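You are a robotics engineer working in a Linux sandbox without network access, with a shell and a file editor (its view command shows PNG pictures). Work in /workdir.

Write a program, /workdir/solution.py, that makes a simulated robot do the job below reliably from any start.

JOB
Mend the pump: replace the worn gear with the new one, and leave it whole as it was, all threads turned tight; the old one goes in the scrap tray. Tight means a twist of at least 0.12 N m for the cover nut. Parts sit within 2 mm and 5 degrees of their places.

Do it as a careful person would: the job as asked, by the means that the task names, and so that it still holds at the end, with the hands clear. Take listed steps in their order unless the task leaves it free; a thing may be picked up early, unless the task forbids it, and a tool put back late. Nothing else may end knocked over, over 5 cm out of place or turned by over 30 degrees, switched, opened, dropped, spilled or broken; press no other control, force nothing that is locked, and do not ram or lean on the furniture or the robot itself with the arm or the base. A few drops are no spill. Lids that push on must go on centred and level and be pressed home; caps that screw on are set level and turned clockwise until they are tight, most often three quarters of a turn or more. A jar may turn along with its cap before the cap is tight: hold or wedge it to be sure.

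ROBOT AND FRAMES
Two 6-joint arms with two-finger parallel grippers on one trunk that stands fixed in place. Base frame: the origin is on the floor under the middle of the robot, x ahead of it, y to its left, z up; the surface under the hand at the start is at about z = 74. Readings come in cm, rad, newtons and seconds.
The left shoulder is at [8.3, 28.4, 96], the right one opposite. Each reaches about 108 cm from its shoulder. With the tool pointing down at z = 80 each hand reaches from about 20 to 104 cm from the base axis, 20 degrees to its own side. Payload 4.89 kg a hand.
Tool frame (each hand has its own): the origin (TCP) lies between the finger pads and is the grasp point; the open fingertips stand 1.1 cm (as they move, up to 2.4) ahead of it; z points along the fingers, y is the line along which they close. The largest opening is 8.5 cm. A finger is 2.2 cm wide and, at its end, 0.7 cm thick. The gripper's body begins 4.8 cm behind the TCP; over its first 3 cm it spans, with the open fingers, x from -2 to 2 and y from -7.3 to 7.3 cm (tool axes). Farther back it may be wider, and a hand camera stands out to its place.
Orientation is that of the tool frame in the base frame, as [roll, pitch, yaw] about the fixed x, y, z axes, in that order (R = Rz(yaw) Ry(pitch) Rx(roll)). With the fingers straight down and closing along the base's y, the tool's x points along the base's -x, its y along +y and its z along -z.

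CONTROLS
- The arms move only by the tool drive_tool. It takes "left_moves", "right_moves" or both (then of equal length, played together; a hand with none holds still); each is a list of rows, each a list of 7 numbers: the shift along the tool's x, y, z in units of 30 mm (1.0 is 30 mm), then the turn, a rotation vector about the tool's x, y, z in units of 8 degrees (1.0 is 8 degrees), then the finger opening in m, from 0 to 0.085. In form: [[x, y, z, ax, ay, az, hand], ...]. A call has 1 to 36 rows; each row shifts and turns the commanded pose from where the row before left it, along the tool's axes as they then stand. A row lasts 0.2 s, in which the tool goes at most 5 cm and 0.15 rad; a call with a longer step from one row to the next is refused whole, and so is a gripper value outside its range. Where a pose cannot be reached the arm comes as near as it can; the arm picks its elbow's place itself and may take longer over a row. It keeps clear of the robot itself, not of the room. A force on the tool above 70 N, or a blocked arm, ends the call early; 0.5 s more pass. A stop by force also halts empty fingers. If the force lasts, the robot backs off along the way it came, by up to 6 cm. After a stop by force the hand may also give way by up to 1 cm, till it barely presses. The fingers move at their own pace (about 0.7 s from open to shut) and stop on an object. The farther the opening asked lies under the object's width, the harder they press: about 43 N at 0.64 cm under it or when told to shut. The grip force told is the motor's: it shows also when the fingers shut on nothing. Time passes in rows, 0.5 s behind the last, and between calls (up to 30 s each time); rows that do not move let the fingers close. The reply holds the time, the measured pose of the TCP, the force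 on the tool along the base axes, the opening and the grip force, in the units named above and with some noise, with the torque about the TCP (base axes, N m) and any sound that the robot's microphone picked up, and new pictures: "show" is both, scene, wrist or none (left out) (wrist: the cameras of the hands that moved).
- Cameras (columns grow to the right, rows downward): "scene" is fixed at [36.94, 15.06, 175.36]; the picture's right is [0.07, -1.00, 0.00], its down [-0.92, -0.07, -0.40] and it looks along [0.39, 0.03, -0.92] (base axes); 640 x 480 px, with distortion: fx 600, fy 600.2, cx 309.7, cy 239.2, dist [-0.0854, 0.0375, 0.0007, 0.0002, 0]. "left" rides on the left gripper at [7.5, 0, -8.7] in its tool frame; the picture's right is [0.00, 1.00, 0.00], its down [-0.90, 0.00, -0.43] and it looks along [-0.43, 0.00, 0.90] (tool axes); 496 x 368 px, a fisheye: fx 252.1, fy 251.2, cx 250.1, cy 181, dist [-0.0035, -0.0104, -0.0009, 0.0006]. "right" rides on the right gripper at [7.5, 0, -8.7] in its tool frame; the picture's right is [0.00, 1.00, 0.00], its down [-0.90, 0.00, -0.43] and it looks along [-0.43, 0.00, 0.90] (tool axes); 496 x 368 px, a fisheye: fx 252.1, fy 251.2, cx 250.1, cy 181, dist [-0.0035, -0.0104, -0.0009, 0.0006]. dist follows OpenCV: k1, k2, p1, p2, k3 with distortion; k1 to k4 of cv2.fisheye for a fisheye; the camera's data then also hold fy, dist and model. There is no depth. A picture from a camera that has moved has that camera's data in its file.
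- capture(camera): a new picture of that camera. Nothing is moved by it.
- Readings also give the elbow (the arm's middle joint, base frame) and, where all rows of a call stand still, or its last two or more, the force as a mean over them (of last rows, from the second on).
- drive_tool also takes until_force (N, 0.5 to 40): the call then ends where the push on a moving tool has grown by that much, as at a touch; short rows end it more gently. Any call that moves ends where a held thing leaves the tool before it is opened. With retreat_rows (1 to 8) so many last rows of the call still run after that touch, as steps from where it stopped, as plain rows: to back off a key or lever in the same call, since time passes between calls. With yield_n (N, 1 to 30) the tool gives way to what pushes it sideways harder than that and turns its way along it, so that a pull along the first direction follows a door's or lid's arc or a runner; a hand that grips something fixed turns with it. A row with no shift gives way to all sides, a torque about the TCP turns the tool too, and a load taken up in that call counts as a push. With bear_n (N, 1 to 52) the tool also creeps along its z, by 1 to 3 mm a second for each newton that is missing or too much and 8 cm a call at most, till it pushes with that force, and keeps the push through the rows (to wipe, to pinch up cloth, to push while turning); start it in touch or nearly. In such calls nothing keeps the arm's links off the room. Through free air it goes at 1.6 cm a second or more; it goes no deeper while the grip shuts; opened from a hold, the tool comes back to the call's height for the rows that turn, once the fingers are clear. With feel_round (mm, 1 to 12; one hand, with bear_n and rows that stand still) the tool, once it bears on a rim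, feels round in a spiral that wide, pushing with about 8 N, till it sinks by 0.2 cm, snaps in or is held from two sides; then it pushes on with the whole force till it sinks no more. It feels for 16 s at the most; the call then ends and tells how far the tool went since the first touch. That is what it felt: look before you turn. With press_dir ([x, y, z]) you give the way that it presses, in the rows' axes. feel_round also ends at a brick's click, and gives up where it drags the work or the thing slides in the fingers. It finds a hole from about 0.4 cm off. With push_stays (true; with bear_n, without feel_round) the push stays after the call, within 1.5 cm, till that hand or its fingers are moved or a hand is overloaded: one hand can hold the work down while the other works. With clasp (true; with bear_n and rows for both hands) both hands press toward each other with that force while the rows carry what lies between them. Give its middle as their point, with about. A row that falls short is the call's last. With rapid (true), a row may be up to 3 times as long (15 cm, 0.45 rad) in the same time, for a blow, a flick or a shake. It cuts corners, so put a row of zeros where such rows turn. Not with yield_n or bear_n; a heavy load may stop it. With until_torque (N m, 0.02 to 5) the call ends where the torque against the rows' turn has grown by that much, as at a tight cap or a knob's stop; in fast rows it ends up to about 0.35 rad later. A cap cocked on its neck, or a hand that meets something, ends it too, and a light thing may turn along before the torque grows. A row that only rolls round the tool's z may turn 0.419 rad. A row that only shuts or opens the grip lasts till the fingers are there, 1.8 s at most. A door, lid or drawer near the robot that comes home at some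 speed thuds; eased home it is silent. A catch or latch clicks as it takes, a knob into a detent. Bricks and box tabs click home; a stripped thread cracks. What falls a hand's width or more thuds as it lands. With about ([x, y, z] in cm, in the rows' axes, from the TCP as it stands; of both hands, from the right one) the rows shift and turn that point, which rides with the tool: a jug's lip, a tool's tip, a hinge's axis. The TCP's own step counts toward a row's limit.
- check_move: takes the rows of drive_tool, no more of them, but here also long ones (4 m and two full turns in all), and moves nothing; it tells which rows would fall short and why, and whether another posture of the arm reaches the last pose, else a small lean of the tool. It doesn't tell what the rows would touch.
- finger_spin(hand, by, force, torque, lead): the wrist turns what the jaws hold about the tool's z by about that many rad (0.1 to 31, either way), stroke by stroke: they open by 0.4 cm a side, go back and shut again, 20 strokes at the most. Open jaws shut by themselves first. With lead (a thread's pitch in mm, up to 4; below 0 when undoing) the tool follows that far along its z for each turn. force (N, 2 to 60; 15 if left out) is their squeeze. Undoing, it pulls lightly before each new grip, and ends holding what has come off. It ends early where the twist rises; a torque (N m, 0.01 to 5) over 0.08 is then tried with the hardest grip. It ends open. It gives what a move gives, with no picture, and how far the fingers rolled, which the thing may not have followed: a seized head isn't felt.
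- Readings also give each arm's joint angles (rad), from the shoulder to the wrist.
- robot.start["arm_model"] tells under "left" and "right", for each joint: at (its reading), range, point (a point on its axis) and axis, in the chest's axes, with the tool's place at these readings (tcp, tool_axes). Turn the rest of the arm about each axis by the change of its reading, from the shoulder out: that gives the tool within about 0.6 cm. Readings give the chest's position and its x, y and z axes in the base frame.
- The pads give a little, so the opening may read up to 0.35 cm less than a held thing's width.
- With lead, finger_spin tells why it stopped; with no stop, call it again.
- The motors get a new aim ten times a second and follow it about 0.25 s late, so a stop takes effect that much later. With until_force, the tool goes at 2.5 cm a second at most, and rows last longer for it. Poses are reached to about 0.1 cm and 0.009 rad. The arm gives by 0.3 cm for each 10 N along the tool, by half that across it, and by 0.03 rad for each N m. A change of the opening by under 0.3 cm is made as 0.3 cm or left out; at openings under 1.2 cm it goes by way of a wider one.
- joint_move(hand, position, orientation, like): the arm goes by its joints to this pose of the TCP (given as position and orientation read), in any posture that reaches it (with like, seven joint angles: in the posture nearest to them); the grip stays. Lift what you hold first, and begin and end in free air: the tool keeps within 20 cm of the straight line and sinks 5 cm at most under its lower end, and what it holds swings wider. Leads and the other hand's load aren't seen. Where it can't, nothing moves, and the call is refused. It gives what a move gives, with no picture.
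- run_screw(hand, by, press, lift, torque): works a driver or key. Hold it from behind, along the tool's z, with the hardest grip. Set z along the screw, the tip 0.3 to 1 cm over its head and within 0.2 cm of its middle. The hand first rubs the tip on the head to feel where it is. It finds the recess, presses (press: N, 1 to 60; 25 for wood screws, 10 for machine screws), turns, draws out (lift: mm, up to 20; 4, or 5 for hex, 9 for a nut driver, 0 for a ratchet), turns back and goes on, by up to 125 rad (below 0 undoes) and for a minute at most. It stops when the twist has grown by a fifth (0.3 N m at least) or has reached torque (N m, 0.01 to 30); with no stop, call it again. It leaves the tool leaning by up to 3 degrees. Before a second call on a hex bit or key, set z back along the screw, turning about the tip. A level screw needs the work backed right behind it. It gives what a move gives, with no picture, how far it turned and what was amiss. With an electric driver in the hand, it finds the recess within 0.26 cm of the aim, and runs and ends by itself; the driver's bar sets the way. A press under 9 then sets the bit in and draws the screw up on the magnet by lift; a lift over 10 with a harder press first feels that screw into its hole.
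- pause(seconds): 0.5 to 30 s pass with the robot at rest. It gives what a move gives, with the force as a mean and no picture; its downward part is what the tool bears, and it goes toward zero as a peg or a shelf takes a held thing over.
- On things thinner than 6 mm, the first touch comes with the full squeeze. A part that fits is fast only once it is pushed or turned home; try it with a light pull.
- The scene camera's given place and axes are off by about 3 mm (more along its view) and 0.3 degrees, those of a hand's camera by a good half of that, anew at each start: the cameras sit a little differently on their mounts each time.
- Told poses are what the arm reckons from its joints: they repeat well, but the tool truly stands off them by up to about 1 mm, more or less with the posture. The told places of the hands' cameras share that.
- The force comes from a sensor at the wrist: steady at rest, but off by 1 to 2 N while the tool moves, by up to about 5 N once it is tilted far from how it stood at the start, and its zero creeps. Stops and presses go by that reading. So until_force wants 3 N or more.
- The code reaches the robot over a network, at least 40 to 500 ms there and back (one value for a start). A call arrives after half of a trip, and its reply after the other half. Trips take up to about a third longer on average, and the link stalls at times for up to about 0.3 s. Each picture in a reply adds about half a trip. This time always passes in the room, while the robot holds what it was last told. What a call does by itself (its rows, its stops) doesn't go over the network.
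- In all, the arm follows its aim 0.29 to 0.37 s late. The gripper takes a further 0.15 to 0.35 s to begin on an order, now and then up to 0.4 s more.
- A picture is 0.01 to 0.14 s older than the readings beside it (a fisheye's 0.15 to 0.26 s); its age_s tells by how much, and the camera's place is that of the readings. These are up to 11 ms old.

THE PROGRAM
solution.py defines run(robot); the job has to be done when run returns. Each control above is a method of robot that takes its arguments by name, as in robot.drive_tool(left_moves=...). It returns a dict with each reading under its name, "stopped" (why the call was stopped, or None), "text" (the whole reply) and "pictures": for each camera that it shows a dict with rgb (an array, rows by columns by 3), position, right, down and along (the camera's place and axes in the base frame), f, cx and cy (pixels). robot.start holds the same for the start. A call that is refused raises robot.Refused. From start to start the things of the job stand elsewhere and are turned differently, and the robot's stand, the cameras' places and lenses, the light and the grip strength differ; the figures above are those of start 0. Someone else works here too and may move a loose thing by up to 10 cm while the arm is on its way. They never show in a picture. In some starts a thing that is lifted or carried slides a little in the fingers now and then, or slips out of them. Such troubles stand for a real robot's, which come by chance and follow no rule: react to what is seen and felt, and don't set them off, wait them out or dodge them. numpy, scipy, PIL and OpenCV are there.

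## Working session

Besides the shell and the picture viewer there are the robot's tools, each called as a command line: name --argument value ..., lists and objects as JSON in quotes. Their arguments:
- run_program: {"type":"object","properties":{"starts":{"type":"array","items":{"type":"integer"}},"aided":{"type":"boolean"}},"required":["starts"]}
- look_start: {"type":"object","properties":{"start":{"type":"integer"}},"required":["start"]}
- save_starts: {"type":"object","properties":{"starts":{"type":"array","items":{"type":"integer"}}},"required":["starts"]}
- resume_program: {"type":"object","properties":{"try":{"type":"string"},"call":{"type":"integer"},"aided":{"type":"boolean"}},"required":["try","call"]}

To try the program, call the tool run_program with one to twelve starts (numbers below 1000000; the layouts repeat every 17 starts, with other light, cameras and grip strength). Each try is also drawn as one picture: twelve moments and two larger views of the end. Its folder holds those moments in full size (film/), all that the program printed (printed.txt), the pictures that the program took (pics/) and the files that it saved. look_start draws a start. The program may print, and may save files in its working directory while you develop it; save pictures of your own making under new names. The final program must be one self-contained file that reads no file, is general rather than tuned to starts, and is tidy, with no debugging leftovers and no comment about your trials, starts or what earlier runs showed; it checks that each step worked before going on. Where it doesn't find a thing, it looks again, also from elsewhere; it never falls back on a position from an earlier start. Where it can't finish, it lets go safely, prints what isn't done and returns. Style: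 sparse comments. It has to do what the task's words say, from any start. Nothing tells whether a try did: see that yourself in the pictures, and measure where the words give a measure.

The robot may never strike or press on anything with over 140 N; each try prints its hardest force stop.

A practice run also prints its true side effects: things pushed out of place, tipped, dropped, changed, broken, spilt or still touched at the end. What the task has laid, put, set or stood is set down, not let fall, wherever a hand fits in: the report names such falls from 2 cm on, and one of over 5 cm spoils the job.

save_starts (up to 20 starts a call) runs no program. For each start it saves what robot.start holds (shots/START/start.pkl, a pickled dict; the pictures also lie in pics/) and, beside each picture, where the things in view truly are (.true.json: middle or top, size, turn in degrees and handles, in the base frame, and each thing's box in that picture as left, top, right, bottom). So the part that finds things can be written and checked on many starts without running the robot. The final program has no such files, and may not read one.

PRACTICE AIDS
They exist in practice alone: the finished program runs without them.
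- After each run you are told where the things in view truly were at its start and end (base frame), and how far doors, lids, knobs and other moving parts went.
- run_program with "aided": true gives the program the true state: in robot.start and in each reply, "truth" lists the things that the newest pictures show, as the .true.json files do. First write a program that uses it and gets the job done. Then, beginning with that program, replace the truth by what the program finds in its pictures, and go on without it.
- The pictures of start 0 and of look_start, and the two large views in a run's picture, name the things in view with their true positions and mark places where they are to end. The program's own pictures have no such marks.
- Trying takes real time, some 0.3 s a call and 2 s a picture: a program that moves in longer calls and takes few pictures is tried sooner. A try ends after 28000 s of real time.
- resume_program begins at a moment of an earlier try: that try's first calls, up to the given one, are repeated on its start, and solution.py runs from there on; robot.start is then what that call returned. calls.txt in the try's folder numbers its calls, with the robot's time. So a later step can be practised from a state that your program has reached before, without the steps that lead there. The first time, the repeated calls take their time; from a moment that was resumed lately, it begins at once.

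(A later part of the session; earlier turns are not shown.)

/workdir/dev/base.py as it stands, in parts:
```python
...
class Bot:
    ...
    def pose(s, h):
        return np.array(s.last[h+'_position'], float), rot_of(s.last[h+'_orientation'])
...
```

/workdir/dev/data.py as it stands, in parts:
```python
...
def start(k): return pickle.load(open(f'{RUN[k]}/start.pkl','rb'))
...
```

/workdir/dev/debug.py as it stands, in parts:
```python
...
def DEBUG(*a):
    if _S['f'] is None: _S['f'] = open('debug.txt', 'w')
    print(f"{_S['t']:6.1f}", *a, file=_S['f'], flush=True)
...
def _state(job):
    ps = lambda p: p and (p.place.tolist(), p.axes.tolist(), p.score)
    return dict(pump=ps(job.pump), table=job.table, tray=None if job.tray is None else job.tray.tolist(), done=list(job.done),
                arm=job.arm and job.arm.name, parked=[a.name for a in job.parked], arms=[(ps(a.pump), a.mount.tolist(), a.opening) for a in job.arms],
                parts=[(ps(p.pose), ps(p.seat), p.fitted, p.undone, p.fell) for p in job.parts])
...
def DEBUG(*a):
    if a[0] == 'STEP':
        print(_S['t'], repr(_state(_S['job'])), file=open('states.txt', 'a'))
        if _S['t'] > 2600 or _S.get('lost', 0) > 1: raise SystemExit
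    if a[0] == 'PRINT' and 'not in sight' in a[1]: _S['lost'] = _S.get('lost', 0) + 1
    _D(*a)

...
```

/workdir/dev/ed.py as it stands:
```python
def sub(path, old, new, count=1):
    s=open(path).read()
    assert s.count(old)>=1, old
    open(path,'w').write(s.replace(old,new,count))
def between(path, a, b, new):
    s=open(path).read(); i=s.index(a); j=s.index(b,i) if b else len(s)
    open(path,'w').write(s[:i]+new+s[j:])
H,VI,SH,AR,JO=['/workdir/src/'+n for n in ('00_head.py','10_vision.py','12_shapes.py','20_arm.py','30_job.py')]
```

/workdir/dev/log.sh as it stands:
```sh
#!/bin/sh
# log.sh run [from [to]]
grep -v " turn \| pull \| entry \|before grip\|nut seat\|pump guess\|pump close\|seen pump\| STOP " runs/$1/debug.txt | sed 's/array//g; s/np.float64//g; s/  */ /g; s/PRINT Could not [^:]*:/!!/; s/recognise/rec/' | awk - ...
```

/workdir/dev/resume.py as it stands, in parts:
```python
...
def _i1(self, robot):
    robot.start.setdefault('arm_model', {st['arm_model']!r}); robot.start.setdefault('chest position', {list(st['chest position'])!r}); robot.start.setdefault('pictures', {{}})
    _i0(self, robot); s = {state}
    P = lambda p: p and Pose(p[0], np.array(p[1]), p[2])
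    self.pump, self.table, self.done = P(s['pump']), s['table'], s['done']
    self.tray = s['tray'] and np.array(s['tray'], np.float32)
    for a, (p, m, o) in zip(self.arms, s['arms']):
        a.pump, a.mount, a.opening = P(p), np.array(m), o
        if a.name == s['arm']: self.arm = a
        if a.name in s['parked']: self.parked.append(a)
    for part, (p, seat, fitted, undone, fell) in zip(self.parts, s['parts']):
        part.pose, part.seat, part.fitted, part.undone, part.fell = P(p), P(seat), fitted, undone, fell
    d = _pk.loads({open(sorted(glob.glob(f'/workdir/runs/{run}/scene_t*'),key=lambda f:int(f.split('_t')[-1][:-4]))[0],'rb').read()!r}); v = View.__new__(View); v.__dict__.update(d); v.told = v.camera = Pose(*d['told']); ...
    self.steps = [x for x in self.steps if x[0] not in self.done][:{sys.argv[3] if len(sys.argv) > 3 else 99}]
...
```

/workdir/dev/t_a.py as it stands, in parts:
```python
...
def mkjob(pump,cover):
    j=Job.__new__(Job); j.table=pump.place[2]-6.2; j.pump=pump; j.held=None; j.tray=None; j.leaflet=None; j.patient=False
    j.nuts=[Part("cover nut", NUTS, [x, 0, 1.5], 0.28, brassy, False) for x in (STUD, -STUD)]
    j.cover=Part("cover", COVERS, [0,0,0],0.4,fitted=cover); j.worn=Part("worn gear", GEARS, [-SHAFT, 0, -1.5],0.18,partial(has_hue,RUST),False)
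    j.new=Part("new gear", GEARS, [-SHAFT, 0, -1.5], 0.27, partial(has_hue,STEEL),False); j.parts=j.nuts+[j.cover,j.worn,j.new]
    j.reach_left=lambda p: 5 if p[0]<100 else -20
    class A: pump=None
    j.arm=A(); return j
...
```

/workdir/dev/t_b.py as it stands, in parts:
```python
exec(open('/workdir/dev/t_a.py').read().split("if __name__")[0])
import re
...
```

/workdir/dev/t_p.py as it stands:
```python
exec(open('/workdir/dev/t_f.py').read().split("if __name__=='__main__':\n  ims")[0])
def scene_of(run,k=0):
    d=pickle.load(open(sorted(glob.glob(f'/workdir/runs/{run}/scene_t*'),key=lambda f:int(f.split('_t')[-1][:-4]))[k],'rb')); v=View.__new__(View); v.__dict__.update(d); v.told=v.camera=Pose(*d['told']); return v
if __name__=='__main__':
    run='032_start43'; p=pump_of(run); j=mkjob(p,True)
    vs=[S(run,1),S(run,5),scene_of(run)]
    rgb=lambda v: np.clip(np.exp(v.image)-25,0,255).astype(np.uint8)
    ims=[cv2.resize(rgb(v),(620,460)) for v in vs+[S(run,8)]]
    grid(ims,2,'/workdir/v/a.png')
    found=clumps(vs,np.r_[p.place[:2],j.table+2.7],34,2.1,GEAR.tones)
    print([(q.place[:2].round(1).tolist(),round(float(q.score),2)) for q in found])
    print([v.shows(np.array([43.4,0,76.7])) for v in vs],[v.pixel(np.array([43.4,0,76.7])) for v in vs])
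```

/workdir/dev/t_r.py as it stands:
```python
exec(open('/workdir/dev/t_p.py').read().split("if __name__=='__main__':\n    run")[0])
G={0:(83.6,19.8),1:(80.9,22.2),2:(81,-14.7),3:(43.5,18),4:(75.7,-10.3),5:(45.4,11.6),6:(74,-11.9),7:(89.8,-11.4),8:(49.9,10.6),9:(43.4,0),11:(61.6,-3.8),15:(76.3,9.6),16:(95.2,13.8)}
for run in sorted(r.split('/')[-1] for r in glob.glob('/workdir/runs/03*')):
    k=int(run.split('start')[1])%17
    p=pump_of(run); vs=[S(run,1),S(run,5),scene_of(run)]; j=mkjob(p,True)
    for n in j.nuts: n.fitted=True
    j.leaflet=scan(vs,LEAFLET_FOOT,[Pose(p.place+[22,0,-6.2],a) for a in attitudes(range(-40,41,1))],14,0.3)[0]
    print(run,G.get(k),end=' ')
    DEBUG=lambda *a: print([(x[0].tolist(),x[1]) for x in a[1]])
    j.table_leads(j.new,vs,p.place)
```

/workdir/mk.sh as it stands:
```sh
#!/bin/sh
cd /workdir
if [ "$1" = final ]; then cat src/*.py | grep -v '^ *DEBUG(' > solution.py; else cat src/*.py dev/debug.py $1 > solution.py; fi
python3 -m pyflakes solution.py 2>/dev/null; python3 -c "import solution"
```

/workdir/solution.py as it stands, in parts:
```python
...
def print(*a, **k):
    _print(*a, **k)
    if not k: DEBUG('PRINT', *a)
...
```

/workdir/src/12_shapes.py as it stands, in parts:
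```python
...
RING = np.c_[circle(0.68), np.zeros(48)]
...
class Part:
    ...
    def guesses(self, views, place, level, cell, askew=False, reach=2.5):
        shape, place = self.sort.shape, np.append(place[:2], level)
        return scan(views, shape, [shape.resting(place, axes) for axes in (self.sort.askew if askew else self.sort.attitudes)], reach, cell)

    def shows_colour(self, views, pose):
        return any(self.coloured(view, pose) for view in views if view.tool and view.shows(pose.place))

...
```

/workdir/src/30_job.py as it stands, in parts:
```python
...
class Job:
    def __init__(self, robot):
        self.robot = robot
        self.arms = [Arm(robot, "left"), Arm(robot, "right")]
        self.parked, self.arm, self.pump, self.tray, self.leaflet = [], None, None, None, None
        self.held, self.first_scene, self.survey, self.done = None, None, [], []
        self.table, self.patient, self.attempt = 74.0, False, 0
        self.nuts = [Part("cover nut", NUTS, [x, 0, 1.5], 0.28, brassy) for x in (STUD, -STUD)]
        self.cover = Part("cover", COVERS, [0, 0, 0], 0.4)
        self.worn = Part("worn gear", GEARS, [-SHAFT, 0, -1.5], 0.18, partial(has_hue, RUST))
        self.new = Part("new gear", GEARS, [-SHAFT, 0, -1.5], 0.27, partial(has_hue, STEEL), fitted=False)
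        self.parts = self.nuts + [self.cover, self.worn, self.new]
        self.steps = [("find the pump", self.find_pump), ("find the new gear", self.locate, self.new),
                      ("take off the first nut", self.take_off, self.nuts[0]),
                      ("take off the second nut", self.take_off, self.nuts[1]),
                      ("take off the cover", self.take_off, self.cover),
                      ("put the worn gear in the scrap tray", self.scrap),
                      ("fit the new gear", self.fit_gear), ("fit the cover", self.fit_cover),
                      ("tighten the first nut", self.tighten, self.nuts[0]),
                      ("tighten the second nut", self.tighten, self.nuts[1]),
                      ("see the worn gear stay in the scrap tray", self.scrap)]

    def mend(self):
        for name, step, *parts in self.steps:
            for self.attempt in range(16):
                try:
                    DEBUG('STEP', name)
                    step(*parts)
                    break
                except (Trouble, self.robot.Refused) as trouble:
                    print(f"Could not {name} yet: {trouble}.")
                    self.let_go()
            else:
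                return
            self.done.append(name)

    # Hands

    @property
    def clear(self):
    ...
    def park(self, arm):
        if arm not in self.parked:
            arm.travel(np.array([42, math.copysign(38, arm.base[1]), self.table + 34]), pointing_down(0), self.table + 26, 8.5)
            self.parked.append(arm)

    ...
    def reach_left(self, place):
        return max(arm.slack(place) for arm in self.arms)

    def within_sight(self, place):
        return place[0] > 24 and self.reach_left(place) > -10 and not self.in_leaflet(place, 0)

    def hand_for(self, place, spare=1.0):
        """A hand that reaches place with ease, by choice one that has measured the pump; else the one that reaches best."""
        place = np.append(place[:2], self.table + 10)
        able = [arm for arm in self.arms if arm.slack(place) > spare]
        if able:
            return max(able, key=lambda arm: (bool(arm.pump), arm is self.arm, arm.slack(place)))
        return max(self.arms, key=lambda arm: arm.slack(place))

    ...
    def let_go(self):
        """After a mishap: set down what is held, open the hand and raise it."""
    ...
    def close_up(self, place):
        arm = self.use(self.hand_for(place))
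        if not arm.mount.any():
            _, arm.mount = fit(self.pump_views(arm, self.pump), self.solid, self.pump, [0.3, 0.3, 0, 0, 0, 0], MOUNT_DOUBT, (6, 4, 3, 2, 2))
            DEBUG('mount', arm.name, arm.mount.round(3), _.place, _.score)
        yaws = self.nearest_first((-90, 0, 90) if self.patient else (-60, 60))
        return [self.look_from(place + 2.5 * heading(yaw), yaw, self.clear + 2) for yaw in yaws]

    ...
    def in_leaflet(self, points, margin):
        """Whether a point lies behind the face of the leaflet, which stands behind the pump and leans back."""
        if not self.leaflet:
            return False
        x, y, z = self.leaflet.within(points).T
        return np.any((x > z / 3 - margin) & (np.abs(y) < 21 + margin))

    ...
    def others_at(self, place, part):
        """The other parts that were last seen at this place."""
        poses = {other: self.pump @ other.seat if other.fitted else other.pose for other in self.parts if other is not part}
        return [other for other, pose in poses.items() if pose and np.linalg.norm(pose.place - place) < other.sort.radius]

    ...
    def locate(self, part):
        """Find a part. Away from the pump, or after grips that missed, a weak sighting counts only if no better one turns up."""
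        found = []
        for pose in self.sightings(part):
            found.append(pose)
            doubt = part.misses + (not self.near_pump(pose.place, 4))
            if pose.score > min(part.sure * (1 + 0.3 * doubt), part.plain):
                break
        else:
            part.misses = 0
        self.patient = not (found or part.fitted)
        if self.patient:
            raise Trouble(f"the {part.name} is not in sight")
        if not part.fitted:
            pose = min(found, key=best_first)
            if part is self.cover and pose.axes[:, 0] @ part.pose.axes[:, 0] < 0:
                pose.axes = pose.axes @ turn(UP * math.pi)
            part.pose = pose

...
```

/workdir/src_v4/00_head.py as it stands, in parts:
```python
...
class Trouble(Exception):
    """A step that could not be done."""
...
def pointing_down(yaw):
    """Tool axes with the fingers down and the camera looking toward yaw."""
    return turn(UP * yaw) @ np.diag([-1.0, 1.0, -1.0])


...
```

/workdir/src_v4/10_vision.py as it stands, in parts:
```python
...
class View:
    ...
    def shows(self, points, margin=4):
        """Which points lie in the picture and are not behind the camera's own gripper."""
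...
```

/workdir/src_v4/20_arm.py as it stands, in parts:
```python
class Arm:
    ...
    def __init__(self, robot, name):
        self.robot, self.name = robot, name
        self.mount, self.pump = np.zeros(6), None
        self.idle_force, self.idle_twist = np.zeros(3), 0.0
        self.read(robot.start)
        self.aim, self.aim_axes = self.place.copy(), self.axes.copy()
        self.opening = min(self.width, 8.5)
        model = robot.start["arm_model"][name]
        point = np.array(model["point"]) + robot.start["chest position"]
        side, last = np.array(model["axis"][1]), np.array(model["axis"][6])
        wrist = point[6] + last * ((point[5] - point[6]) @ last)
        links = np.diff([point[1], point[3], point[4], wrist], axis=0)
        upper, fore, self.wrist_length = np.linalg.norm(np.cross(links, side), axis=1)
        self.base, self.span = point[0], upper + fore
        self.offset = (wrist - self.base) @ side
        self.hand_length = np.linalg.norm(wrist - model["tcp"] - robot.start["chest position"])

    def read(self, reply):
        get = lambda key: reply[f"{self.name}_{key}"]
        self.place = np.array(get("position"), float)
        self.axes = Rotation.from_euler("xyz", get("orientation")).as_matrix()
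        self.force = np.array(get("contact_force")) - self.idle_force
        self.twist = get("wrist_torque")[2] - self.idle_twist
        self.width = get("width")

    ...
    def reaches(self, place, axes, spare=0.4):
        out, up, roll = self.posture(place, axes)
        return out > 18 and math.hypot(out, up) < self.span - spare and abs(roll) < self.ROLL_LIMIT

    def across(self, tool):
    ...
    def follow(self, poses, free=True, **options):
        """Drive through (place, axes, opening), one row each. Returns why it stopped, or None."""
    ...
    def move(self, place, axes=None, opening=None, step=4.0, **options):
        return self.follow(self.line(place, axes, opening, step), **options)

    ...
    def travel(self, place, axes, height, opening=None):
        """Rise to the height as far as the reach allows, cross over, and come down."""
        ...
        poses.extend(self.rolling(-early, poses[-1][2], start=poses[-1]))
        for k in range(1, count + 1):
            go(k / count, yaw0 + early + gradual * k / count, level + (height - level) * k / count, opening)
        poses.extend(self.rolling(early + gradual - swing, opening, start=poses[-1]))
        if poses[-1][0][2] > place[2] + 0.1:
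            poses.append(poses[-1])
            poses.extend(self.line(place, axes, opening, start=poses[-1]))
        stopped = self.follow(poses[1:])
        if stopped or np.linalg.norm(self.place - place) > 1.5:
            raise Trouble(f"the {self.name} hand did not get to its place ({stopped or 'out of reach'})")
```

View /workdir/v/a.png

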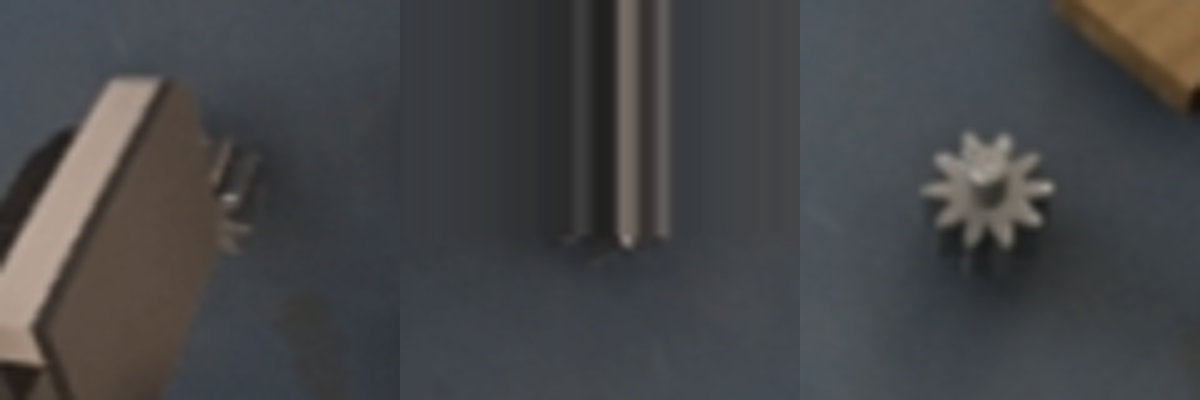

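```bash
cd /workdir && python3 - <<'EOF'
exec(open('/workdir/dev/ed.py').read())
between(JO,'''        for pose in found:
            guess = part.guesses(views, pose.place, self.table, 0.14)''',"        DEBUG('leads'",'''        for pose in found:
            showing = [view for view in views if view.shows(pose.place + 1.5 * part.sort.radius * RING).all()] or views
            guess = part.guesses(showing, pose.place, self.table, 0.14)[0]
            off_colour = any(view.tool for view in showing) and not part.shows_colour(showing, guess)
            pose.score += guess.score - 0.4 * off_colour - 0.3 * len(self.others_at(guess.place, part))
''')
EOF
python3 dev/t_r.py
```

```text
030_start10 None [([59.7, 23.1], 0.71), ([87.8, 39.8], 0.39), ([81.2, 40.4], 0.36), ([81.7, 58.5], 0.31)]
030_start13 None [([62.7, 3.1], 0.67), ([80.8, 21.0], 0.4), ([92.4, -21.5], 0.39), ([68.0, 14.0], 0.36)]
030_start5 (45.4, 11.6) [([45.7, 10.0], 0.56), ([92.3, 50.2], 0.53), ([45.7, 13.9], 0.49), ([82.5, 50.4], 0.47)]
030_start7 (89.8, -11.4) [([90.6, -10.9], 0.69), ([86.6, -4.5], 0.39), ([71.9, -4.2], 0.38), ([44.6, -49.9], 0.38)]
031_start34 (83.6, 19.8) [([84.1, 19.2], 0.59), ([80.3, 58.8], 0.32), ([89.8, 19.5], 0.32), ([67.0, 43.6], 0.31)]
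031_start35 (80.9, 22.2) [([81.0, 22.2], 0.87), ([45.2, 58.0], 0.48), ([88.3, 5.5], 0.48), ([46.0, 51.4], 0.44)]
031_start36 (81, -14.7) [([81.3, -14.6], 0.6), ([49.0, 10.6], 0.45), ([91.2, -36.6], 0.44), ([80.8, 1.2], 0.38)]
031_start37 (43.5, 18) [([42.6, 42.4], 0.74), ([43.0, 18.0], 0.68), ([29.6, 53.8], 0.41), ([65.4, 36.1], 0.4)]
031_start38 (75.7, -10.3) [([75.5, -10.1], 0.7), ([95.5, 6.1], 0.37), ([81.0, 7.7], 0.32), ([82.7, -18.8], 0.27)]
031_start39 (45.4, 11.6) [([45.4, 10.0], 0.56), ([45.3, 13.6], 0.53), ([39.0, 51.9], 0.46), ([43.3, 2.1], 0.45)]
032_start40 (74, -11.9) [([74.0, -12.4], 0.57), ([71.5, 15.5], 0.4), ([82.2, -33.4], 0.38), ([95.0, -15.5], 0.37)]
032_start41 (89.8, -11.4) [([90.2, -11.2], 0.83), ([85.6, -4.1], 0.4), ([72.4, 13.7], 0.36), ([86.0, 13.5], 0.34)]
032_start42 (49.9, 10.6) [([50.1, 10.2], 0.87), ([83.4, 7.3], 0.43), ([71.4, 40.9], 0.4), ([93.1, 45.0], 0.34)]
032_start43 (43.4, 0) [([43.5, 0.4], 0.79), ([65.5, 35.5], 0.42), ([88.0, 5.4], 0.4), ([71.7, 7.7], 0.39)]
032_start45 (61.6, -3.8) [([61.2, -4.4], 0.67), ([99.0, 33.7], 0.52), ([75.8, 16.0], 0.43), ([93.5, -9.2], 0.38)]
032_start49 (76.3, 9.6) [([75.6, 9.2], 0.74), ([98.6, -5.4], 0.52), ([90.6, 31.3], 0.43), ([76.1, 30.3], 0.41)]
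032_start50 (95.2, 13.8) [([93.9, 12.5], 0.64), ([97.5, -24.5], 0.5), ([77.8, 8.8], 0.35), ([99.2, -10.9], 0.29)]
```

```bash
cd /workdir && python3 - <<'EOF'
exec(open('/workdir/dev/ed.py').read())
between(JO,"    def within_sight(self, place):","    def hand_for",'''    def within_sight(self, place):
        return (place[0] > 24 and np.linalg.norm(place - self.pump.place) < 55 and self.reach_left(place) > -10
                and not self.in_leaflet(place, 0))

''')
s=open('/workdir/dev/debug.py').read()
s=s.replace("return dict(pump=ps(job.pump),","return dict(leaflet=ps(job.leaflet), pump=ps(job.pump),")
open('/workdir/dev/debug.py','w').write(s)
sub('/workdir/dev/resume.py',"    self.tray = s['tray']","    self.leaflet = P(s.get('leaflet'))\n    self.tray = s['tray']")
EOF
(cat dev/stress.py; echo "SEED, DROPS = 7, {'cover nut': 1, 'cover': 1, 'worn gear': 1, 'new gear': 1}") > dev/x.py; ./mk.sh dev/x.py
```

```text
(no output)
```

run_program --starts '[9,5,13,16]' --aided true

```text
start 9: the program ran to its end; ended at 2734 s after 838 calls; force stops 0; side effects: pump idler on the floor; picture: runs/033_start9/film.png
truly, at the start (base frame, cm): long drive gear middle [58.5, 21.8, 80.1], turned -90.0 degrees; new gear middle [43.4, 0.0, 77.1], turned -119.0 degrees; pump cover middle [58.5, 20.0, 81.2], turned -90.0 degrees; cover nut middle [58.5, 26.4, 81.7], turned -90.0 degrees; cover nut middle [58.5, 13.6, 81.7], turned -90.0 degrees; worn gear middle [58.5, 18.2, 79.1], turned -72.0 degrees; scrap tray top [58.5, -13.5, 74.4], turned -90.0 degrees; scrap tray middle [58.5, -13.5, 75.5], turned -90.0 degrees; wooden gear block middle [58.5, 1.0, 75.1], turned -90.0 degrees; steel parts tray middle [59.0, 46.5, 74.7], turned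 -90.0 degrees; leaflet middle [85.2, 27.0, 87.3], turned -98.0 degrees
truly, at the end (base frame, cm): long drive gear middle [58.5, 21.8, 80.1], turned -90.0 degrees; new gear middle [96.0, -67.0, 2.1], turned -158.0 degrees; pump cover middle [34.4, 39.3, 75.0], turned 99.0 degrees; cover nut middle [43.7, 30.0, 74.5], turned 137.0 degrees; cover nut middle [43.5, 13.5, 74.5], turned 120.0 degrees; worn gear middle [58.5, -13.5, 77.5], turned 90.0 degrees; scrap tray top [58.5, -13.5, 74.4], turned -90.0 degrees; steel parts tray middle [59.0, 46.5, 74.7], turned -90.0 degrees; wooden gear block middle [58.5, 1.0, 75.1], turned -90.0 degrees; leaflet middle [85.2, 27.0, 87.3], turned -98.0 degrees; scrap tray middle [58.5, -13.5, 75.5], turned -90.0 degrees
Could not take off the first nut yet: the cover nut slipped out of the fingers.
Could not take off the second nut yet: the cover nut slipped out of the fingers.
Could not take off the cover yet: the cover slipped out of the fingers.
Could not put the worn gear in the scrap tray yet: the worn gear slipped out of the fingers.
Could not fit the new gear yet: the new gear slipped out of the fingers.
Could not fit the new gear yet: the fingers missed the new gear.
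Could not fit the new gear yet: the fingers missed the new gear.
Could not fit the new gear yet: the new gear is not in sight.
Could not fit the new gear yet: the new gear is not in sight.

start 5: the program ran to its end; ended at 1705 s after 664 calls; force stops 0; side effects: none; picture: runs/033_start5/film.png
truly, at the start (base frame, cm): long drive gear middle [58.5, 21.8, 80.1], turned -90.0 degrees; new gear middle [45.4, 11.6, 76.2], turned 40.0 degrees; pump cover middle [58.5, 20.0, 81.2], turned -90.0 degrees; cover nut middle [58.5, 26.4, 81.7], turned -90.0 degrees; cover nut middle [58.5, 13.6, 81.7], turned -90.0 degrees; worn gear middle [58.5, 18.2, 79.1], turned -72.0 degrees; scrap tray top [58.5, -13.5, 74.4], turned -90.0 degrees; scrap tray middle [58.5, -13.5, 75.5], turned -90.0 degrees; wooden gear block middle [49.7, 1.6, 75.1], turned -83.0 degrees; steel parts tray middle [59.0, 46.5, 74.7], turned -90.0 degrees; leaflet middle [81.9, 26.7, 87.3], turned -84.0 degrees
truly, at the end (base frame, cm): long drive gear middle [58.5, 21.8, 80.1], turned -91.0 degrees; new gear middle [58.5, 18.2, 79.1], turned 37.0 degrees; pump cover middle [58.6, 20.0, 81.2], turned -90.0 degrees; cover nut middle [58.5, 26.4, 81.7], turned -101.0 degrees; cover nut middle [58.5, 13.6, 81.7], turned -45.0 degrees; worn gear middle [58.6, -14.1, 77.5], turned 90.0 degrees; scrap tray top [58.5, -14.0, 74.4], turned -91.0 degrees; steel parts tray middle [59.0, 46.5, 74.7], turned -90.0 degrees; scrap tray middle [58.5, -14.0, 75.5], turned -91.0 degrees
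Could not take off the first nut yet: the cover nut slipped out of the fingers.
Could not take off the first nut yet: no hand can get at the cover nut.
Could not take off the second nut yet: the cover nut slipped out of the fingers.
Could not take off the cover yet: the cover slipped out of the fingers.
Could not put the worn gear in the scrap tray yet: the worn gear slipped out of the fingers.
Could not fit the new gear yet: the new gear slipped out of the fingers.
Could not fit the cover yet: the cover slipped out of the fingers.
Could not fit the cover yet: the cover slipped out of the fingers.
Could not fit the cover yet: the cover slipped out of the fingers.
Could not tighten the first nut yet: the cover nut slipped out of the fingers.
Could not tighten the second nut yet: the cover nut slipped out of the fingers.
The pump is mended.

start 13: the program ran to its end; ended at 663 s after 276 calls; force stops 0; side effects: none; picture: runs/033_start13/film.png
truly, at the start (base frame, cm): long drive gear middle [73.5, 6.8, 80.1], turned -90.0 degrees; new gear middle [63.4, 3.0, 77.1], turned 149.0 degrees; pump cover middle [73.5, 5.0, 81.2], turned -90.0 degrees; cover nut middle [73.5, 11.4, 81.7], turned -90.0 degrees; cover nut middle [73.5, -1.4, 81.7], turned -90.0 degrees; worn gear middle [73.5, 3.2, 79.1], turned -72.0 degrees; scrap tray top [73.5, -28.5, 74.4], turned -90.0 degrees; scrap tray middle [73.5, -28.5, 75.5], turned -90.0 degrees; steel parts tray middle [74.0, 31.5, 74.7], turned -90.0 degrees; wooden gear block middle [73.5, -14.0, 75.1], turned -90.0 degrees
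truly, at the end (base frame, cm): long drive gear middle [73.5, 6.8, 80.1], turned -90.0 degrees; new gear middle [59.3, 5.0, 76.6], turned 133.0 degrees; pump cover middle [49.5, -16.5, 75.0], turned -109.0 degrees; cover nut middle [61.5, 10.8, 74.8], turned 66.0 degrees; cover nut middle [62.8, 10.4, 75.0], turned -36.0 degrees; worn gear middle [51.7, 11.0, 76.6], turned 58.0 degrees; scrap tray top [73.4, -28.4, 74.4], turned -90.0 degrees; steel parts tray middle [74.0, 31.5, 74.7], turned -90.0 degrees; wooden gear block middle [73.5, -14.0, 75.1], turned -90.0 degrees
Could not take off the first nut yet: the cover nut slipped out of the fingers.
Could not take off the second nut yet: the cover nut slipped out of the fingers.
Could not take off the cover yet: the cover slipped out of the fingers.
Could not put the worn gear in the scrap tray yet: the worn gear slipped out of the fingers.
Could not put the worn gear in the scrap tray yet: the right hand did not get to its place (out of reach).
Could not put the worn gear in the scrap tray yet: the right hand did not get to its place (out of reach).
Could not put the worn gear in the scrap tray yet: the right hand did not get to its place (out of reach).
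Could not put the worn gear in the scrap tray yet: the right hand did not get to its place (out of reach).
Could not put the worn gear in the scrap tray yet: the right hand did not get to its place (out of reach).
Could not put the worn gear in the scrap tray yet: the right hand did not get to its place (out of reach).
Could not put the worn gear in the scrap tray yet: the right hand did not get to its place (out of reach).
Could not put the worn gear in the scrap tray yet: the right hand did not get to its place (out of reach).
Could not put the worn gear in the scrap tray yet: the right hand did not get to its place (out of reach).
Could not put the worn gear in the scrap tray yet: the right hand did not get to its place (out of reach).
Could not put the worn gear in the scrap tray yet: the right hand did not get to its place (out of reach).
Could not put the worn gear in the scrap tray yet: the right hand did not get to its place (out of reach).
Could not put the worn gear in the scrap tray yet: the right hand did not get to its place (out of reach).
Could not put the worn gear in the scrap tray yet: the right hand did not get to its place (out of reach).
Could not put the worn gear in the scrap tray yet: the right hand did not get to its place (out of reach).
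Could not draw back: the right hand did not get to its place (out of reach).
Not done: put the worn gear in the scrap tray; fit the new gear; fit the cover; tighten the first nut; tighten the second nut; see the worn gear stay in the scrap tray.

start 16: the program ran to its end; ended at 2451 s after 756 calls; force stops 0; side effects: pump idler on the floor; picture: runs/033_start16/film.png
truly, at the start (base frame, cm): long drive gear middle [83.5, 1.8, 80.1], turned -90.0 degrees; new gear middle [95.2, 13.8, 76.2], turned -29.0 degrees; pump cover middle [83.5, 0.0, 81.2], turned -90.0 degrees; cover nut middle [83.5, 6.4, 81.7], turned -90.0 degrees; cover nut middle [83.5, -6.4, 81.7], turned -90.0 degrees; worn gear middle [83.5, -1.8, 79.1], turned -72.0 degrees; scrap tray top [83.5, -33.5, 74.4], turned -90.0 degrees; wooden gear block middle [83.5, -19.0, 75.1], turned -90.0 degrees; scrap tray middle [83.5, -33.5, 75.5], turned -90.0 degrees
truly, at the end (base frame, cm): long drive gear middle [83.5, 1.8, 80.1], turned -90.0 degrees; new gear middle [21.6, 16.6, 2.6], turned 61.0 degrees; pump cover middle [59.5, -15.6, 75.0], turned -100.0 degrees; cover nut middle [73.0, 7.4, 74.5], turned -41.0 degrees; cover nut middle [57.8, 2.1, 74.5], turned -129.0 degrees; worn gear middle [83.7, -33.5, 77.5], turned -162.0 degrees; scrap tray top [83.5, -33.5, 74.4], turned -90.0 degrees; steel parts tray middle [84.0, 26.5, 74.7], turned -90.0 degrees
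Could not take off the first nut yet: the cover nut slipped out of the fingers.
Could not take off the second nut yet: the cover nut slipped out of the fingers.
Could not take off the cover yet: the cover slipped out of the fingers.
Could not put the worn gear in the scrap tray yet: the worn gear slipped out of the fingers.
Could not put the worn gear in the scrap tray yet: the worn gear slipped out of the fingers.
Could not fit the new gear yet: the new gear slipped out of the fingers.
Could not fit the new gear yet: the new gear slipped out of the fingers.
Could not fit the new gear yet: the new gear is not in sight.
Could not fit the new gear yet: the new gear is not in sight.
```

```bash
cd /workdir; dev/log.sh 033_start13 380 700 | head -40; grep "STOP" runs/033_start13/debug.txt | tail -5 | cut -c1-300; tail -30 runs/033_start13/calls.txt | cut -c1-200; grep -h "DROP\|SLIP" runs/033_start9/debug.txt runs/033_start16/debug.txt | grep gear
```

```text
 410.8 rec cover [((0.87), ([63.21, 0.08, 76.17]), 180, -109.6)]
 425.0 gripped cover 5.72 [-0.04 0.05 0.05] [ 0.6 0.6 -0.8] lean 5 pitch 175
 426.8 lay cover 180 [ 49.54 -16.51 74.09] 0 5 1.1
 434.6 set down True [-0.03 0.02 0.1 ]
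 439.1 STEP put the worn gear in the scrap tray
 442.6 tray [ 73.24 -28.61]
 456.1 gripped worn gear 1.4 [-0.05 -0. -0.05] [-0.6 1.1 0.3] lean 0 pitch 0
 465.0 DROP worn gear [-22.2 0. 7.8] -> [((-30.4, 5.0, -3.8), 90)]
 465.0 SLIP worn gear [ 73.43 -17.17 88.09] [-22.16 0. 7.79]
 465.0 !! the worn gear slipped out of the fingers.
 468.2 STEP put the worn gear in the scrap tray
 479.3 rec worn gear []
 503.9 changes [(([ 48.7, -16.7]), 130.6), (([60.8, 4.2]), 99.1), (([ 68.6, -25.9]), 42.4), (([74.4, 4.4]), 89.1)]
 518.4 mount right [ 0.12 0.29 -0.3 -0. -0. 0. ] [73.43 5.04 80.3 ] 0.7804175615310669
 525.1 rec worn gear [((0.45), ([ 68.09, -25.03, 76.76]), 91, -150.7)]
 543.2 tray [ 73.24 -28.46]
 555.8 rec worn gear [((0.41), ([ 68.01, -25.08, 76.61]), 90, 39.5)]
 571.4 gripped worn gear 1.36 [-0.01 -0. -0.01] [1.4 0.8 1.2] lean 0 pitch 90
 573.2 lay worn gear 43 [49.54 14.99 74.09] -15 47 3.5
 577.6 !! the right hand did not get to its place (out of reach).
 596.5 STEP put the worn gear in the scrap tray
 599.4 !! the right hand did not get to its place (out of reach).
 601.8 STEP put the worn gear in the scrap tray
 604.1 !! the right hand did not get to its place (out of reach).
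 606.5 STEP put the worn gear in the scrap tray
 608.9 !! the right hand did not get to its place (out of reach).
 611.1 STEP put the worn gear in the scrap tray
 613.5 !! the right hand did not get to its place (out of reach).
 615.8 STEP put the worn gear in the scrap tray
 618.1 !! the right hand did not get to its place (out of reach).
 620.4 STEP put the worn gear in the scrap tray
 622.7 !! the right hand did not get to its place (out of reach).
 625.0 STEP put the worn gear in the scrap tray
 627.4 !! the right hand did not get to its place (out of reach).
 629.7 STEP put the worn gear in the scrap tray
 632.0 !! the right hand did not get to its place (out of reach).
 634.3 STEP put the worn gear in the scrap tray
 636.7 !! the right hand did not get to its place (out of reach).
 639.0 STEP put the worn gear in the scrap tray
 641.4 !! the right hand did not get to its place (out of reach).
247 629.7 s drive_tool
248 630.9 s drive_tool
249 632.0 s drive_tool
250 633.2 s drive_tool
251 634.3 s drive_tool
252 635.5 s drive_tool
253 636.7 s drive_tool
254 637.9 s drive_tool
255 639.0 s drive_tool
256 640.2 s drive_tool
257 641.4 s drive_tool
258 642.5 s drive_tool
259 643.6 s drive_tool
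260 644.8 s drive_tool
261 646.0 s drive_tool
262 647.1 s drive_tool
263 648.3 s drive_tool
264 649.5 s drive_tool
265 650.6 s drive_tool
266 651.7 s drive_tool
267 652.9 s drive_tool
268 654.0 s drive_tool
269 655.2 s drive_tool
270 656.4 s drive_tool
271 657.6 s drive_tool
272 658.7 s drive_tool
273 659.9 s drive_tool
274 661.0 s drive_tool
275 662.1 s drive_tool
276 663.3 s drive_tool
 421.0 DROP worn gear [-2.6 -0.   7.8] -> [((-1.5, -0.1, 1.0), 38)]
 421.0 SLIP worn gear [58.56 17.41 88.03] [-2.65 -0.03  7.8 ]
 576.6 DROP new gear [-3.3  1.2  7.7] -> [((-35.5, 14.9, -4.1), 90), ((-37.4, 14.3, -4.1), 90)]
 576.6 SLIP new gear [57.28 16.76 87.96] [-3.3   1.25  7.73]
 590.9 DROP worn gear [-6.8 -0.2  7.7] -> [((-8.8, 8.9, -4.1), 90)]
 590.9 SLIP worn gear [83.65 -6.82 87.91] [-6.76 -0.17  7.67]
 723.1 SLIP worn gear [63.74 11.51 87.8 ] [11.53 19.78  7.56]
1028.9 SLIP new gear [62.6  14.43 78.47] [14.44 20.92 -1.77]
1227.9 DROP new gear [6.8 6.  7.6] -> [((14.0, 52.9, -65.4), 105), ((16.4, 62.0, -77.6), 44)]
1227.9 SLIP new gear [77.51  6.72 87.86] [6.77 6.   7.62]
```

View /workdir/runs/033_start13/film.png

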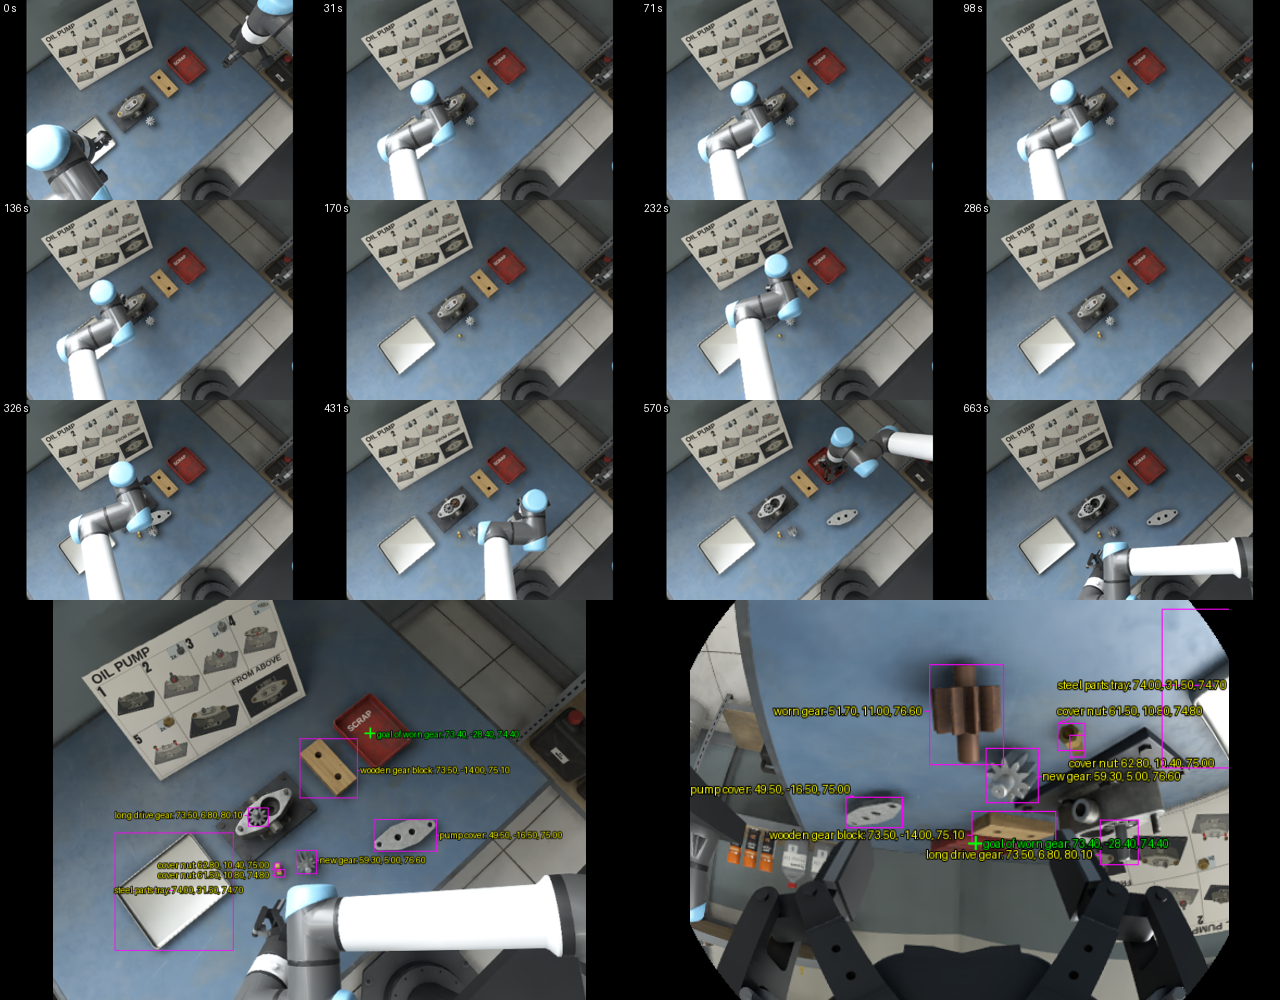

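```bash
cd /workdir && grep -n " 57[0-9]\.\| 58[0-9]\.\| 59[0-9]\." runs/033_start13/calls.txt; cp solution.py /tmp/stress.py; cat > dev/x.py <<'EOF'
def run(robot):
    np.set_printoptions(precision=2, suppress=True, linewidth=200)
    print(robot.start['text'])
    r = robot.check_move(right_moves=[[0,0,-1,0,0,0,0.0]]); print(r['text'])
    r = robot.check_move(right_moves=[[1,0,0,0,0,0,0.0]]); print(r['text'])
    r = robot.check_move(right_moves=[[0,1,0,0,0,0,0.0]]); print(r['text'])
    r = robot.check_move(right_moves=[[0,-1,0,0,0,0,0.0]]); print(r['text'])
    r = robot.check_move(right_moves=[[-1,0,0,0,0,0,0.0]]); print(r['text'])
EOF
./mk.sh dev/x.py
```

```text
209:209 571.4 s drive_tool
210:210 573.2 s drive_tool
211:211 577.6 s drive_tool
212:212 578.8 s drive_tool
213:213 580.0 s drive_tool
214:214 588.1 s drive_tool
215:215 590.1 s drive_tool
216:216 591.6 s drive_tool
217:217 593.6 s drive_tool
218:218 595.1 s drive_tool
219:219 596.5 s drive_tool
220:220 597.6 s drive_tool
221:221 599.4 s drive_tool
```

resume_program --try "033_start13" --call 211

```text
start 13: the program ran to its end; ended at 579 s after 5 calls; force stops 0; side effects: pump idler worn is still touched; picture: runs/034_start13/film.png
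truly, at the start (base frame, cm): long drive gear middle [73.5, 6.8, 80.1], turned -90.0 degrees; new gear middle [63.4, 3.0, 77.1], turned 149.0 degrees; pump cover middle [73.5, 5.0, 81.2], turned -90.0 degrees; cover nut middle [73.5, 11.4, 81.7], turned -90.0 degrees; cover nut middle [73.5, -1.4, 81.7], turned -90.0 degrees; worn gear middle [73.5, 3.2, 79.1], turned -72.0 degrees; scrap tray top [73.5, -28.5, 74.4], turned -90.0 degrees; scrap tray middle [73.5, -28.5, 75.5], turned -90.0 degrees; steel parts tray middle [74.0, 31.5, 74.7], turned -90.0 degrees; wooden gear block middle [73.5, -14.0, 75.1], turned -90.0 degrees
truly, at the end (base frame, cm): long drive gear middle [73.5, 6.8, 80.1], turned -90.0 degrees; new gear middle [59.3, 5.0, 76.6], turned 133.0 degrees; pump cover middle [49.5, -16.5, 75.0], turned -109.0 degrees; cover nut middle [61.5, 10.8, 74.8], turned 66.0 degrees; cover nut middle [62.8, 10.4, 75.0], turned -36.0 degrees; worn gear middle [51.4, 10.7, 88.3], turned 59.0 degrees; scrap tray top [73.4, -28.4, 74.4], turned -90.0 degrees; steel parts tray middle [74.0, 31.5, 74.7], turned -90.0 degrees; wooden gear block middle [73.5, -14.0, 75.1], turned -90.0 degrees
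time: 577.6
left_position: [41.91, 38.11, 107.9]
left_orientation: [3.141, 0.002, 3.141]
left_contact_force: [0.4, -0.3, -0.8]
left_wrist_torque: [0.06, 0.04, 0.01]
left_width: 8.52
left_grip_force: 0.1
left_joint angles: [-0.272, -0.375, 0.0, 2.033, 1.662, 1.569, -0.272]
left_elbow: [-8.82, 37.2, 135.6]
right_position: [51.72, 10.09, 91.29]
right_orientation: [-3.115, 0.74, 2.035]
right_contact_force: [-0.5, 0.7, -2.2]
right_wrist_torque: [0.06, -0.06, 0.01]
right_width: 1.36
right_grip_force: 41.7
right_joint angles: [0.869, 0.787, 0.0, 1.127, 1.541, 2.225, 2.114]
right_elbow: [24.89, -18.59, 126.02]
right hand out of reach, approached as far as the arm can: row 17 (row 17: the arm would meet the other arm; short by 1.1 cm and 0.017 rad)
right joints allow a turn about the tool's z of: [0.873, -5.061]
chest position: [0.02, 0.0, 95.99]
chest axes: [[1.0, 0.0001, 0.0], [-0.0001, 1.0, -0.0001], [0.0, 0.0001, 1.0]]
right hand would fall short: row 1 (row 1: the arm would meet the other arm; short by 3.0 cm and 0.0 rad; no clear posture reaches the last pose from here; it does with the tool turned by [0.105, 0.209, -0.122] rad about the base axes)
right hand would fall short: row 1 (row 1: the arm would meet the other arm; short by 3.0 cm and 0.0 rad; no clear posture reaches the last pose from here; it does with the tool turned by [0.105, 0.209, -0.122] rad about the base axes)
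right hand would fall short: row 1 (row 1: the arm would meet the other arm; short by 2.9 cm and 0.0 rad; another posture of the arm reaches the last pose)
every row is in reach
every row is in reach
```

```bash
cd /workdir && python3 - <<'EOF'
exec(open('/workdir/dev/ed.py').read())
sub(AR,'''        self.hand_length = np.linalg.norm(wrist - model["tcp"] - robot.start["chest position"])
''','''        self.hand_length = np.linalg.norm(wrist - model["tcp"] - robot.start["chest position"])
        self.rest = np.array([36, math.copysign(50, self.base[1])])
''')
sub(AR,'''        return out > 18 and math.hypot(out, up) < self.span - spare and abs(roll) < self.ROLL_LIMIT
''','''        to_other_hand = np.linalg.norm((place - self.hand_length * axes[:, 2])[:2] - self.rest * [1, -1])
        return out > 18 and math.hypot(out, up) < self.span - spare and abs(roll) < self.ROLL_LIMIT and to_other_hand > 26
''')
sub(AR,'''        if stopped or np.linalg.norm(self.place - place) > 1.5:
''','''        if stopped or np.linalg.norm(self.place - place) > 1.5:
            reached = np.argmin([np.linalg.norm(self.place - p) + 10 * np.linalg.norm(self.axes - a) for p, a, _ in poses])
            self.move(*poses[max(reached - 3, 0)][:2])
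''')
sub(JO,"arm.travel(np.array([42, math.copysign(38, arm.base[1]), self.table + 34]), pointing_down(0), self.table + 26, 8.5)","arm.travel(np.append(arm.rest, self.table + 34), pointing_down(0), self.table + 26, 8.5)")
sub(JO,"self.table, self.patient, self.attempt = 74.0, False, 0","self.table, self.vain_searches, self.attempt = 74.0, 0, 0")
sub(JO,"if self.patient else (-60, 60)","if self.vain_searches else (-60, 60)")
sub(JO,'''        self.patient = not (found or part.fitted)
        if self.patient:
''','''        self.vain_searches = 0 if found or part.fitted else self.vain_searches + 1
        if self.vain_searches:
''')
between(JO,"    def mend(self):","    # Hands",'''    def mend(self):
        for name, step, *parts in self.steps:
            for self.attempt in range(16):
                try:
                    DEBUG('STEP', name)
                    step(*parts)
                    self.done.append(name)
                    break
                except (Trouble, self.robot.Refused) as trouble:
                    print(f"Could not {name} yet: {trouble}.")
                    self.let_go()
                    if self.vain_searches > 2:
                        break
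            if name not in self.done:
                return

''')
sub('/workdir/dev/t_a.py',"j.patient=False","j.vain_searches=0")
s=open('/workdir/dev/debug.py').read()
s=s.replace("_S.get('lost', 0) > 1","_S.get('lost', 0) > 0")
open('/workdir/dev/debug.py','w').write(s)
EOF
dev/log.sh 033_start9 570 1300 | cut -c1-140 | head -50
```

```text
 576.6 DROP new gear [-3.3 1.2 7.7] -> [((-35.5, 14.9, -4.1), 90), ((-37.4, 14.3, -4.1), 90)]
 576.6 SLIP new gear [57.28 16.76 87.96] [-3.3 1.25 7.73]
 576.6 !! the new gear slipped out of the fingers.
 578.6 STEP fit the new gear
 582.7 on seat new gear 0.07 [-0.23 -0.22 3.87] 7.1
 582.7 rec new gear [(0.28, ([54.91, 19.93, 81.03]), 72, 99.7)]
 623.3 gripped new gear 3.33 [0.05 0.01 0.06] [ 1.5 -0.5 3.5] lean 22 pitch 55
 626.1 !! the fingers missed the new gear.
 628.4 STEP fit the new gear
 632.4 on seat new gear 0.06 [-0.18 -0.14 2.97] 24.2
 632.4 rec new gear [(0.28, ([56.86, 20.09, 81.31]), 99, -55.8)]
 665.7 changes [(([34.7, 40.1]), 90.0), (([43.7, 0.6]), 71.9), (([43.8, 31.6]), 10.4), (([43.8, 15.4]), 9.9), (([ 46. , -17.4]), 79.6), (([ 
 672.0 rec new gear []
 693.7 rec new gear [((0.13), ([43.55, 28.36, 76.66]), 17, 147.4)]
 715.5 rec new gear [(0.23, ([61.72, 17.11, 80.23]), 101, -167.7)]
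 753.9 pump leads [(([57.2, 20.1, 82.3]), 0.24), (([57.1, 18.8, 82.3]), 0.21), (([63. , 23.3, 77.7]), 0.21), (([54.7, 16.2, 77.7]), 0.19)]
 758.9 on seat new gear 0.08 [-0.23 -0.24 3.85] 24.6
 758.9 rec new gear [(0.29, ([54.9 , 19.74, 80.55]), 77, -97.3)]
 792.1 on seat new gear 0.06 [ 0.14 -0.26 3.56] 1.3
 792.1 rec new gear [(0.28, ([54.9 , 20.21, 81. ]), 71, 99.8)]
 825.7 rec new gear [(0.22, ([59.9 , 21.51, 82.89]), 97, -45.4)]
 862.1 leads [(([36.3, 32. ]), 0.68), (([73.3, 9.3]), 0.5), (([65.9, 35.8]), 0.44), (([44.1, 29.5]), 0.2)]
 873.7 rec new gear [((0.23), ([35.42, 34.75, 76.04]), 98, -124.2)]
 895.4 rec new gear [((0.26), ([73.61, 10.5 , 76.32]), 102, -106.8)]
 918.2 rec new gear [((0.17), ([65.96, 38.34, 77.09]), 99, -121.9)]
 943.3 leads [(([36.4, 32.2]), 0.57), (([65.6, 36.1]), 0.47), (([73.2, 9.1]), 0.45), (([51.4, 36.1]), 0.43)]
 955.1 rec new gear [((0.2), ([51.14, 38.22, 76.79]), 101, -161.2)]
 982.1 rec new gear [((0.2), ([90.14, 8.62, 75.89]), 93, 96.7)]
1005.6 rec new gear [((0.18), ([55.74, 29.59, 76.57]), 92, 18.4)]
1031.2 leads [(([35.5, 32.2]), 0.67), (([50.9, 35.9]), 0.52), (([65.4, 35.7]), 0.52), (([52.8, 28.8]), 0.43)]
1042.5 rec new gear [((0.18), ([52.87, 12.7 , 76.74]), 116, -131.1)]
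1066.4 rec new gear [((0.24), ([33.75, 43.21, 75.98]), 102, -93.8)]
1088.7 rec new gear [((0.14), ([43.74, 28.15, 76.59]), 17, 155.6)]
1114.4 leads [(([52.6, 9.3]), 0.44), (([72.5, 8.2]), 0.42), (([63.1, 9.6]), 0.38), (([43.4, 12. ]), 0.2)]
1126.7 rec new gear [(0.2, ([52.64, 12.85, 77.93]), 101, -156.7)]
1150.7 rec new gear [(0.16, ([63.44, 11.61, 77.96]), 101, -120.0)]
1171.6 rec new gear []
1187.9 leads [(([36. , 33.7]), 0.62), (([65.1, 37.6]), 0.51), (([52.6, 30.7]), 0.5), (([51.3, 37.6]), 0.49)]
1195.3 rec new gear [((0.24), ([35.23, 34.85, 77.13]), 115, -125.1)]
1208.8 rec new gear [((0.17), ([63.12, 37.37, 77.11]), 63, 57.5)]
1221.8 rec new gear [((0.2), ([53.57, 28.54, 76.12]), 86, 80.6)]
1241.9 gripped new gear 0.0 [ 0.06 -0.03 -0.08] [-0.8 -0.1 -0.3] lean 3 pitch 75
1244.3 !! the fingers missed the new gear.
1246.7 STEP fit the new gear
1250.8 on seat new gear 0.09 [-0.24 -0.15 2.95] 24.4
1250.8 rec new gear [(0.23, ([56.72, 19.57, 82.27]), 99, -50.4)]
1278.2 changes [(([34.7, 40.1]), 90.4), (([43.6, 0.5]), 72.9), (([43.8, 31.6]), 10.6), (([43.8, 15.4]), 10.1), (([ 46.2, -15.4]), 44.7), (([
1283.1 rec new gear []
1296.0 rec new gear [((0.14), ([43.52, 28.31, 76.75]), 16, 145.8)]
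```

```bash
cd /workdir && python3 - <<'EOF'
exec(open('/workdir/dev/ed.py').read())
between(AR,"        stopped = self.follow(poses[1:])",None,'''        stopped = self.follow(poses[1:])
        if not stopped and np.linalg.norm(self.place - place) > 1.5:
            reached = np.argmin([np.linalg.norm(self.place - p) + 10 * np.linalg.norm(self.axes - a) for p, a, _ in poses])
            stopped = self.move(*poses[max(reached - 3, 0)][:2]) or "out of reach"
        if stopped:
            raise Trouble(f"the {self.name} hand did not get to its place ({stopped})")
''')
EOF
tail -12 src/20_arm.py; ./mk.sh; cp src/*.py src_v4/
```

```text
        for k in range(1, count + 1):
            go(k / count, yaw0 + early + gradual * k / count, level + (height - level) * k / count, opening)
        poses.extend(self.rolling(early + gradual - swing, opening, start=poses[-1]))
        if poses[-1][0][2] > place[2] + 0.1:
            poses.append(poses[-1])
            poses.extend(self.line(place, axes, opening, start=poses[-1]))
        stopped = self.follow(poses[1:])
        if not stopped and np.linalg.norm(self.place - place) > 1.5:
            reached = np.argmin([np.linalg.norm(self.place - p) + 10 * np.linalg.norm(self.axes - a) for p, a, _ in poses])
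            stopped = self.move(*poses[max(reached - 3, 0)][:2]) or "out of reach"
        if stopped:
            raise Trouble(f"the {self.name} hand did not get to its place ({stopped})")
```

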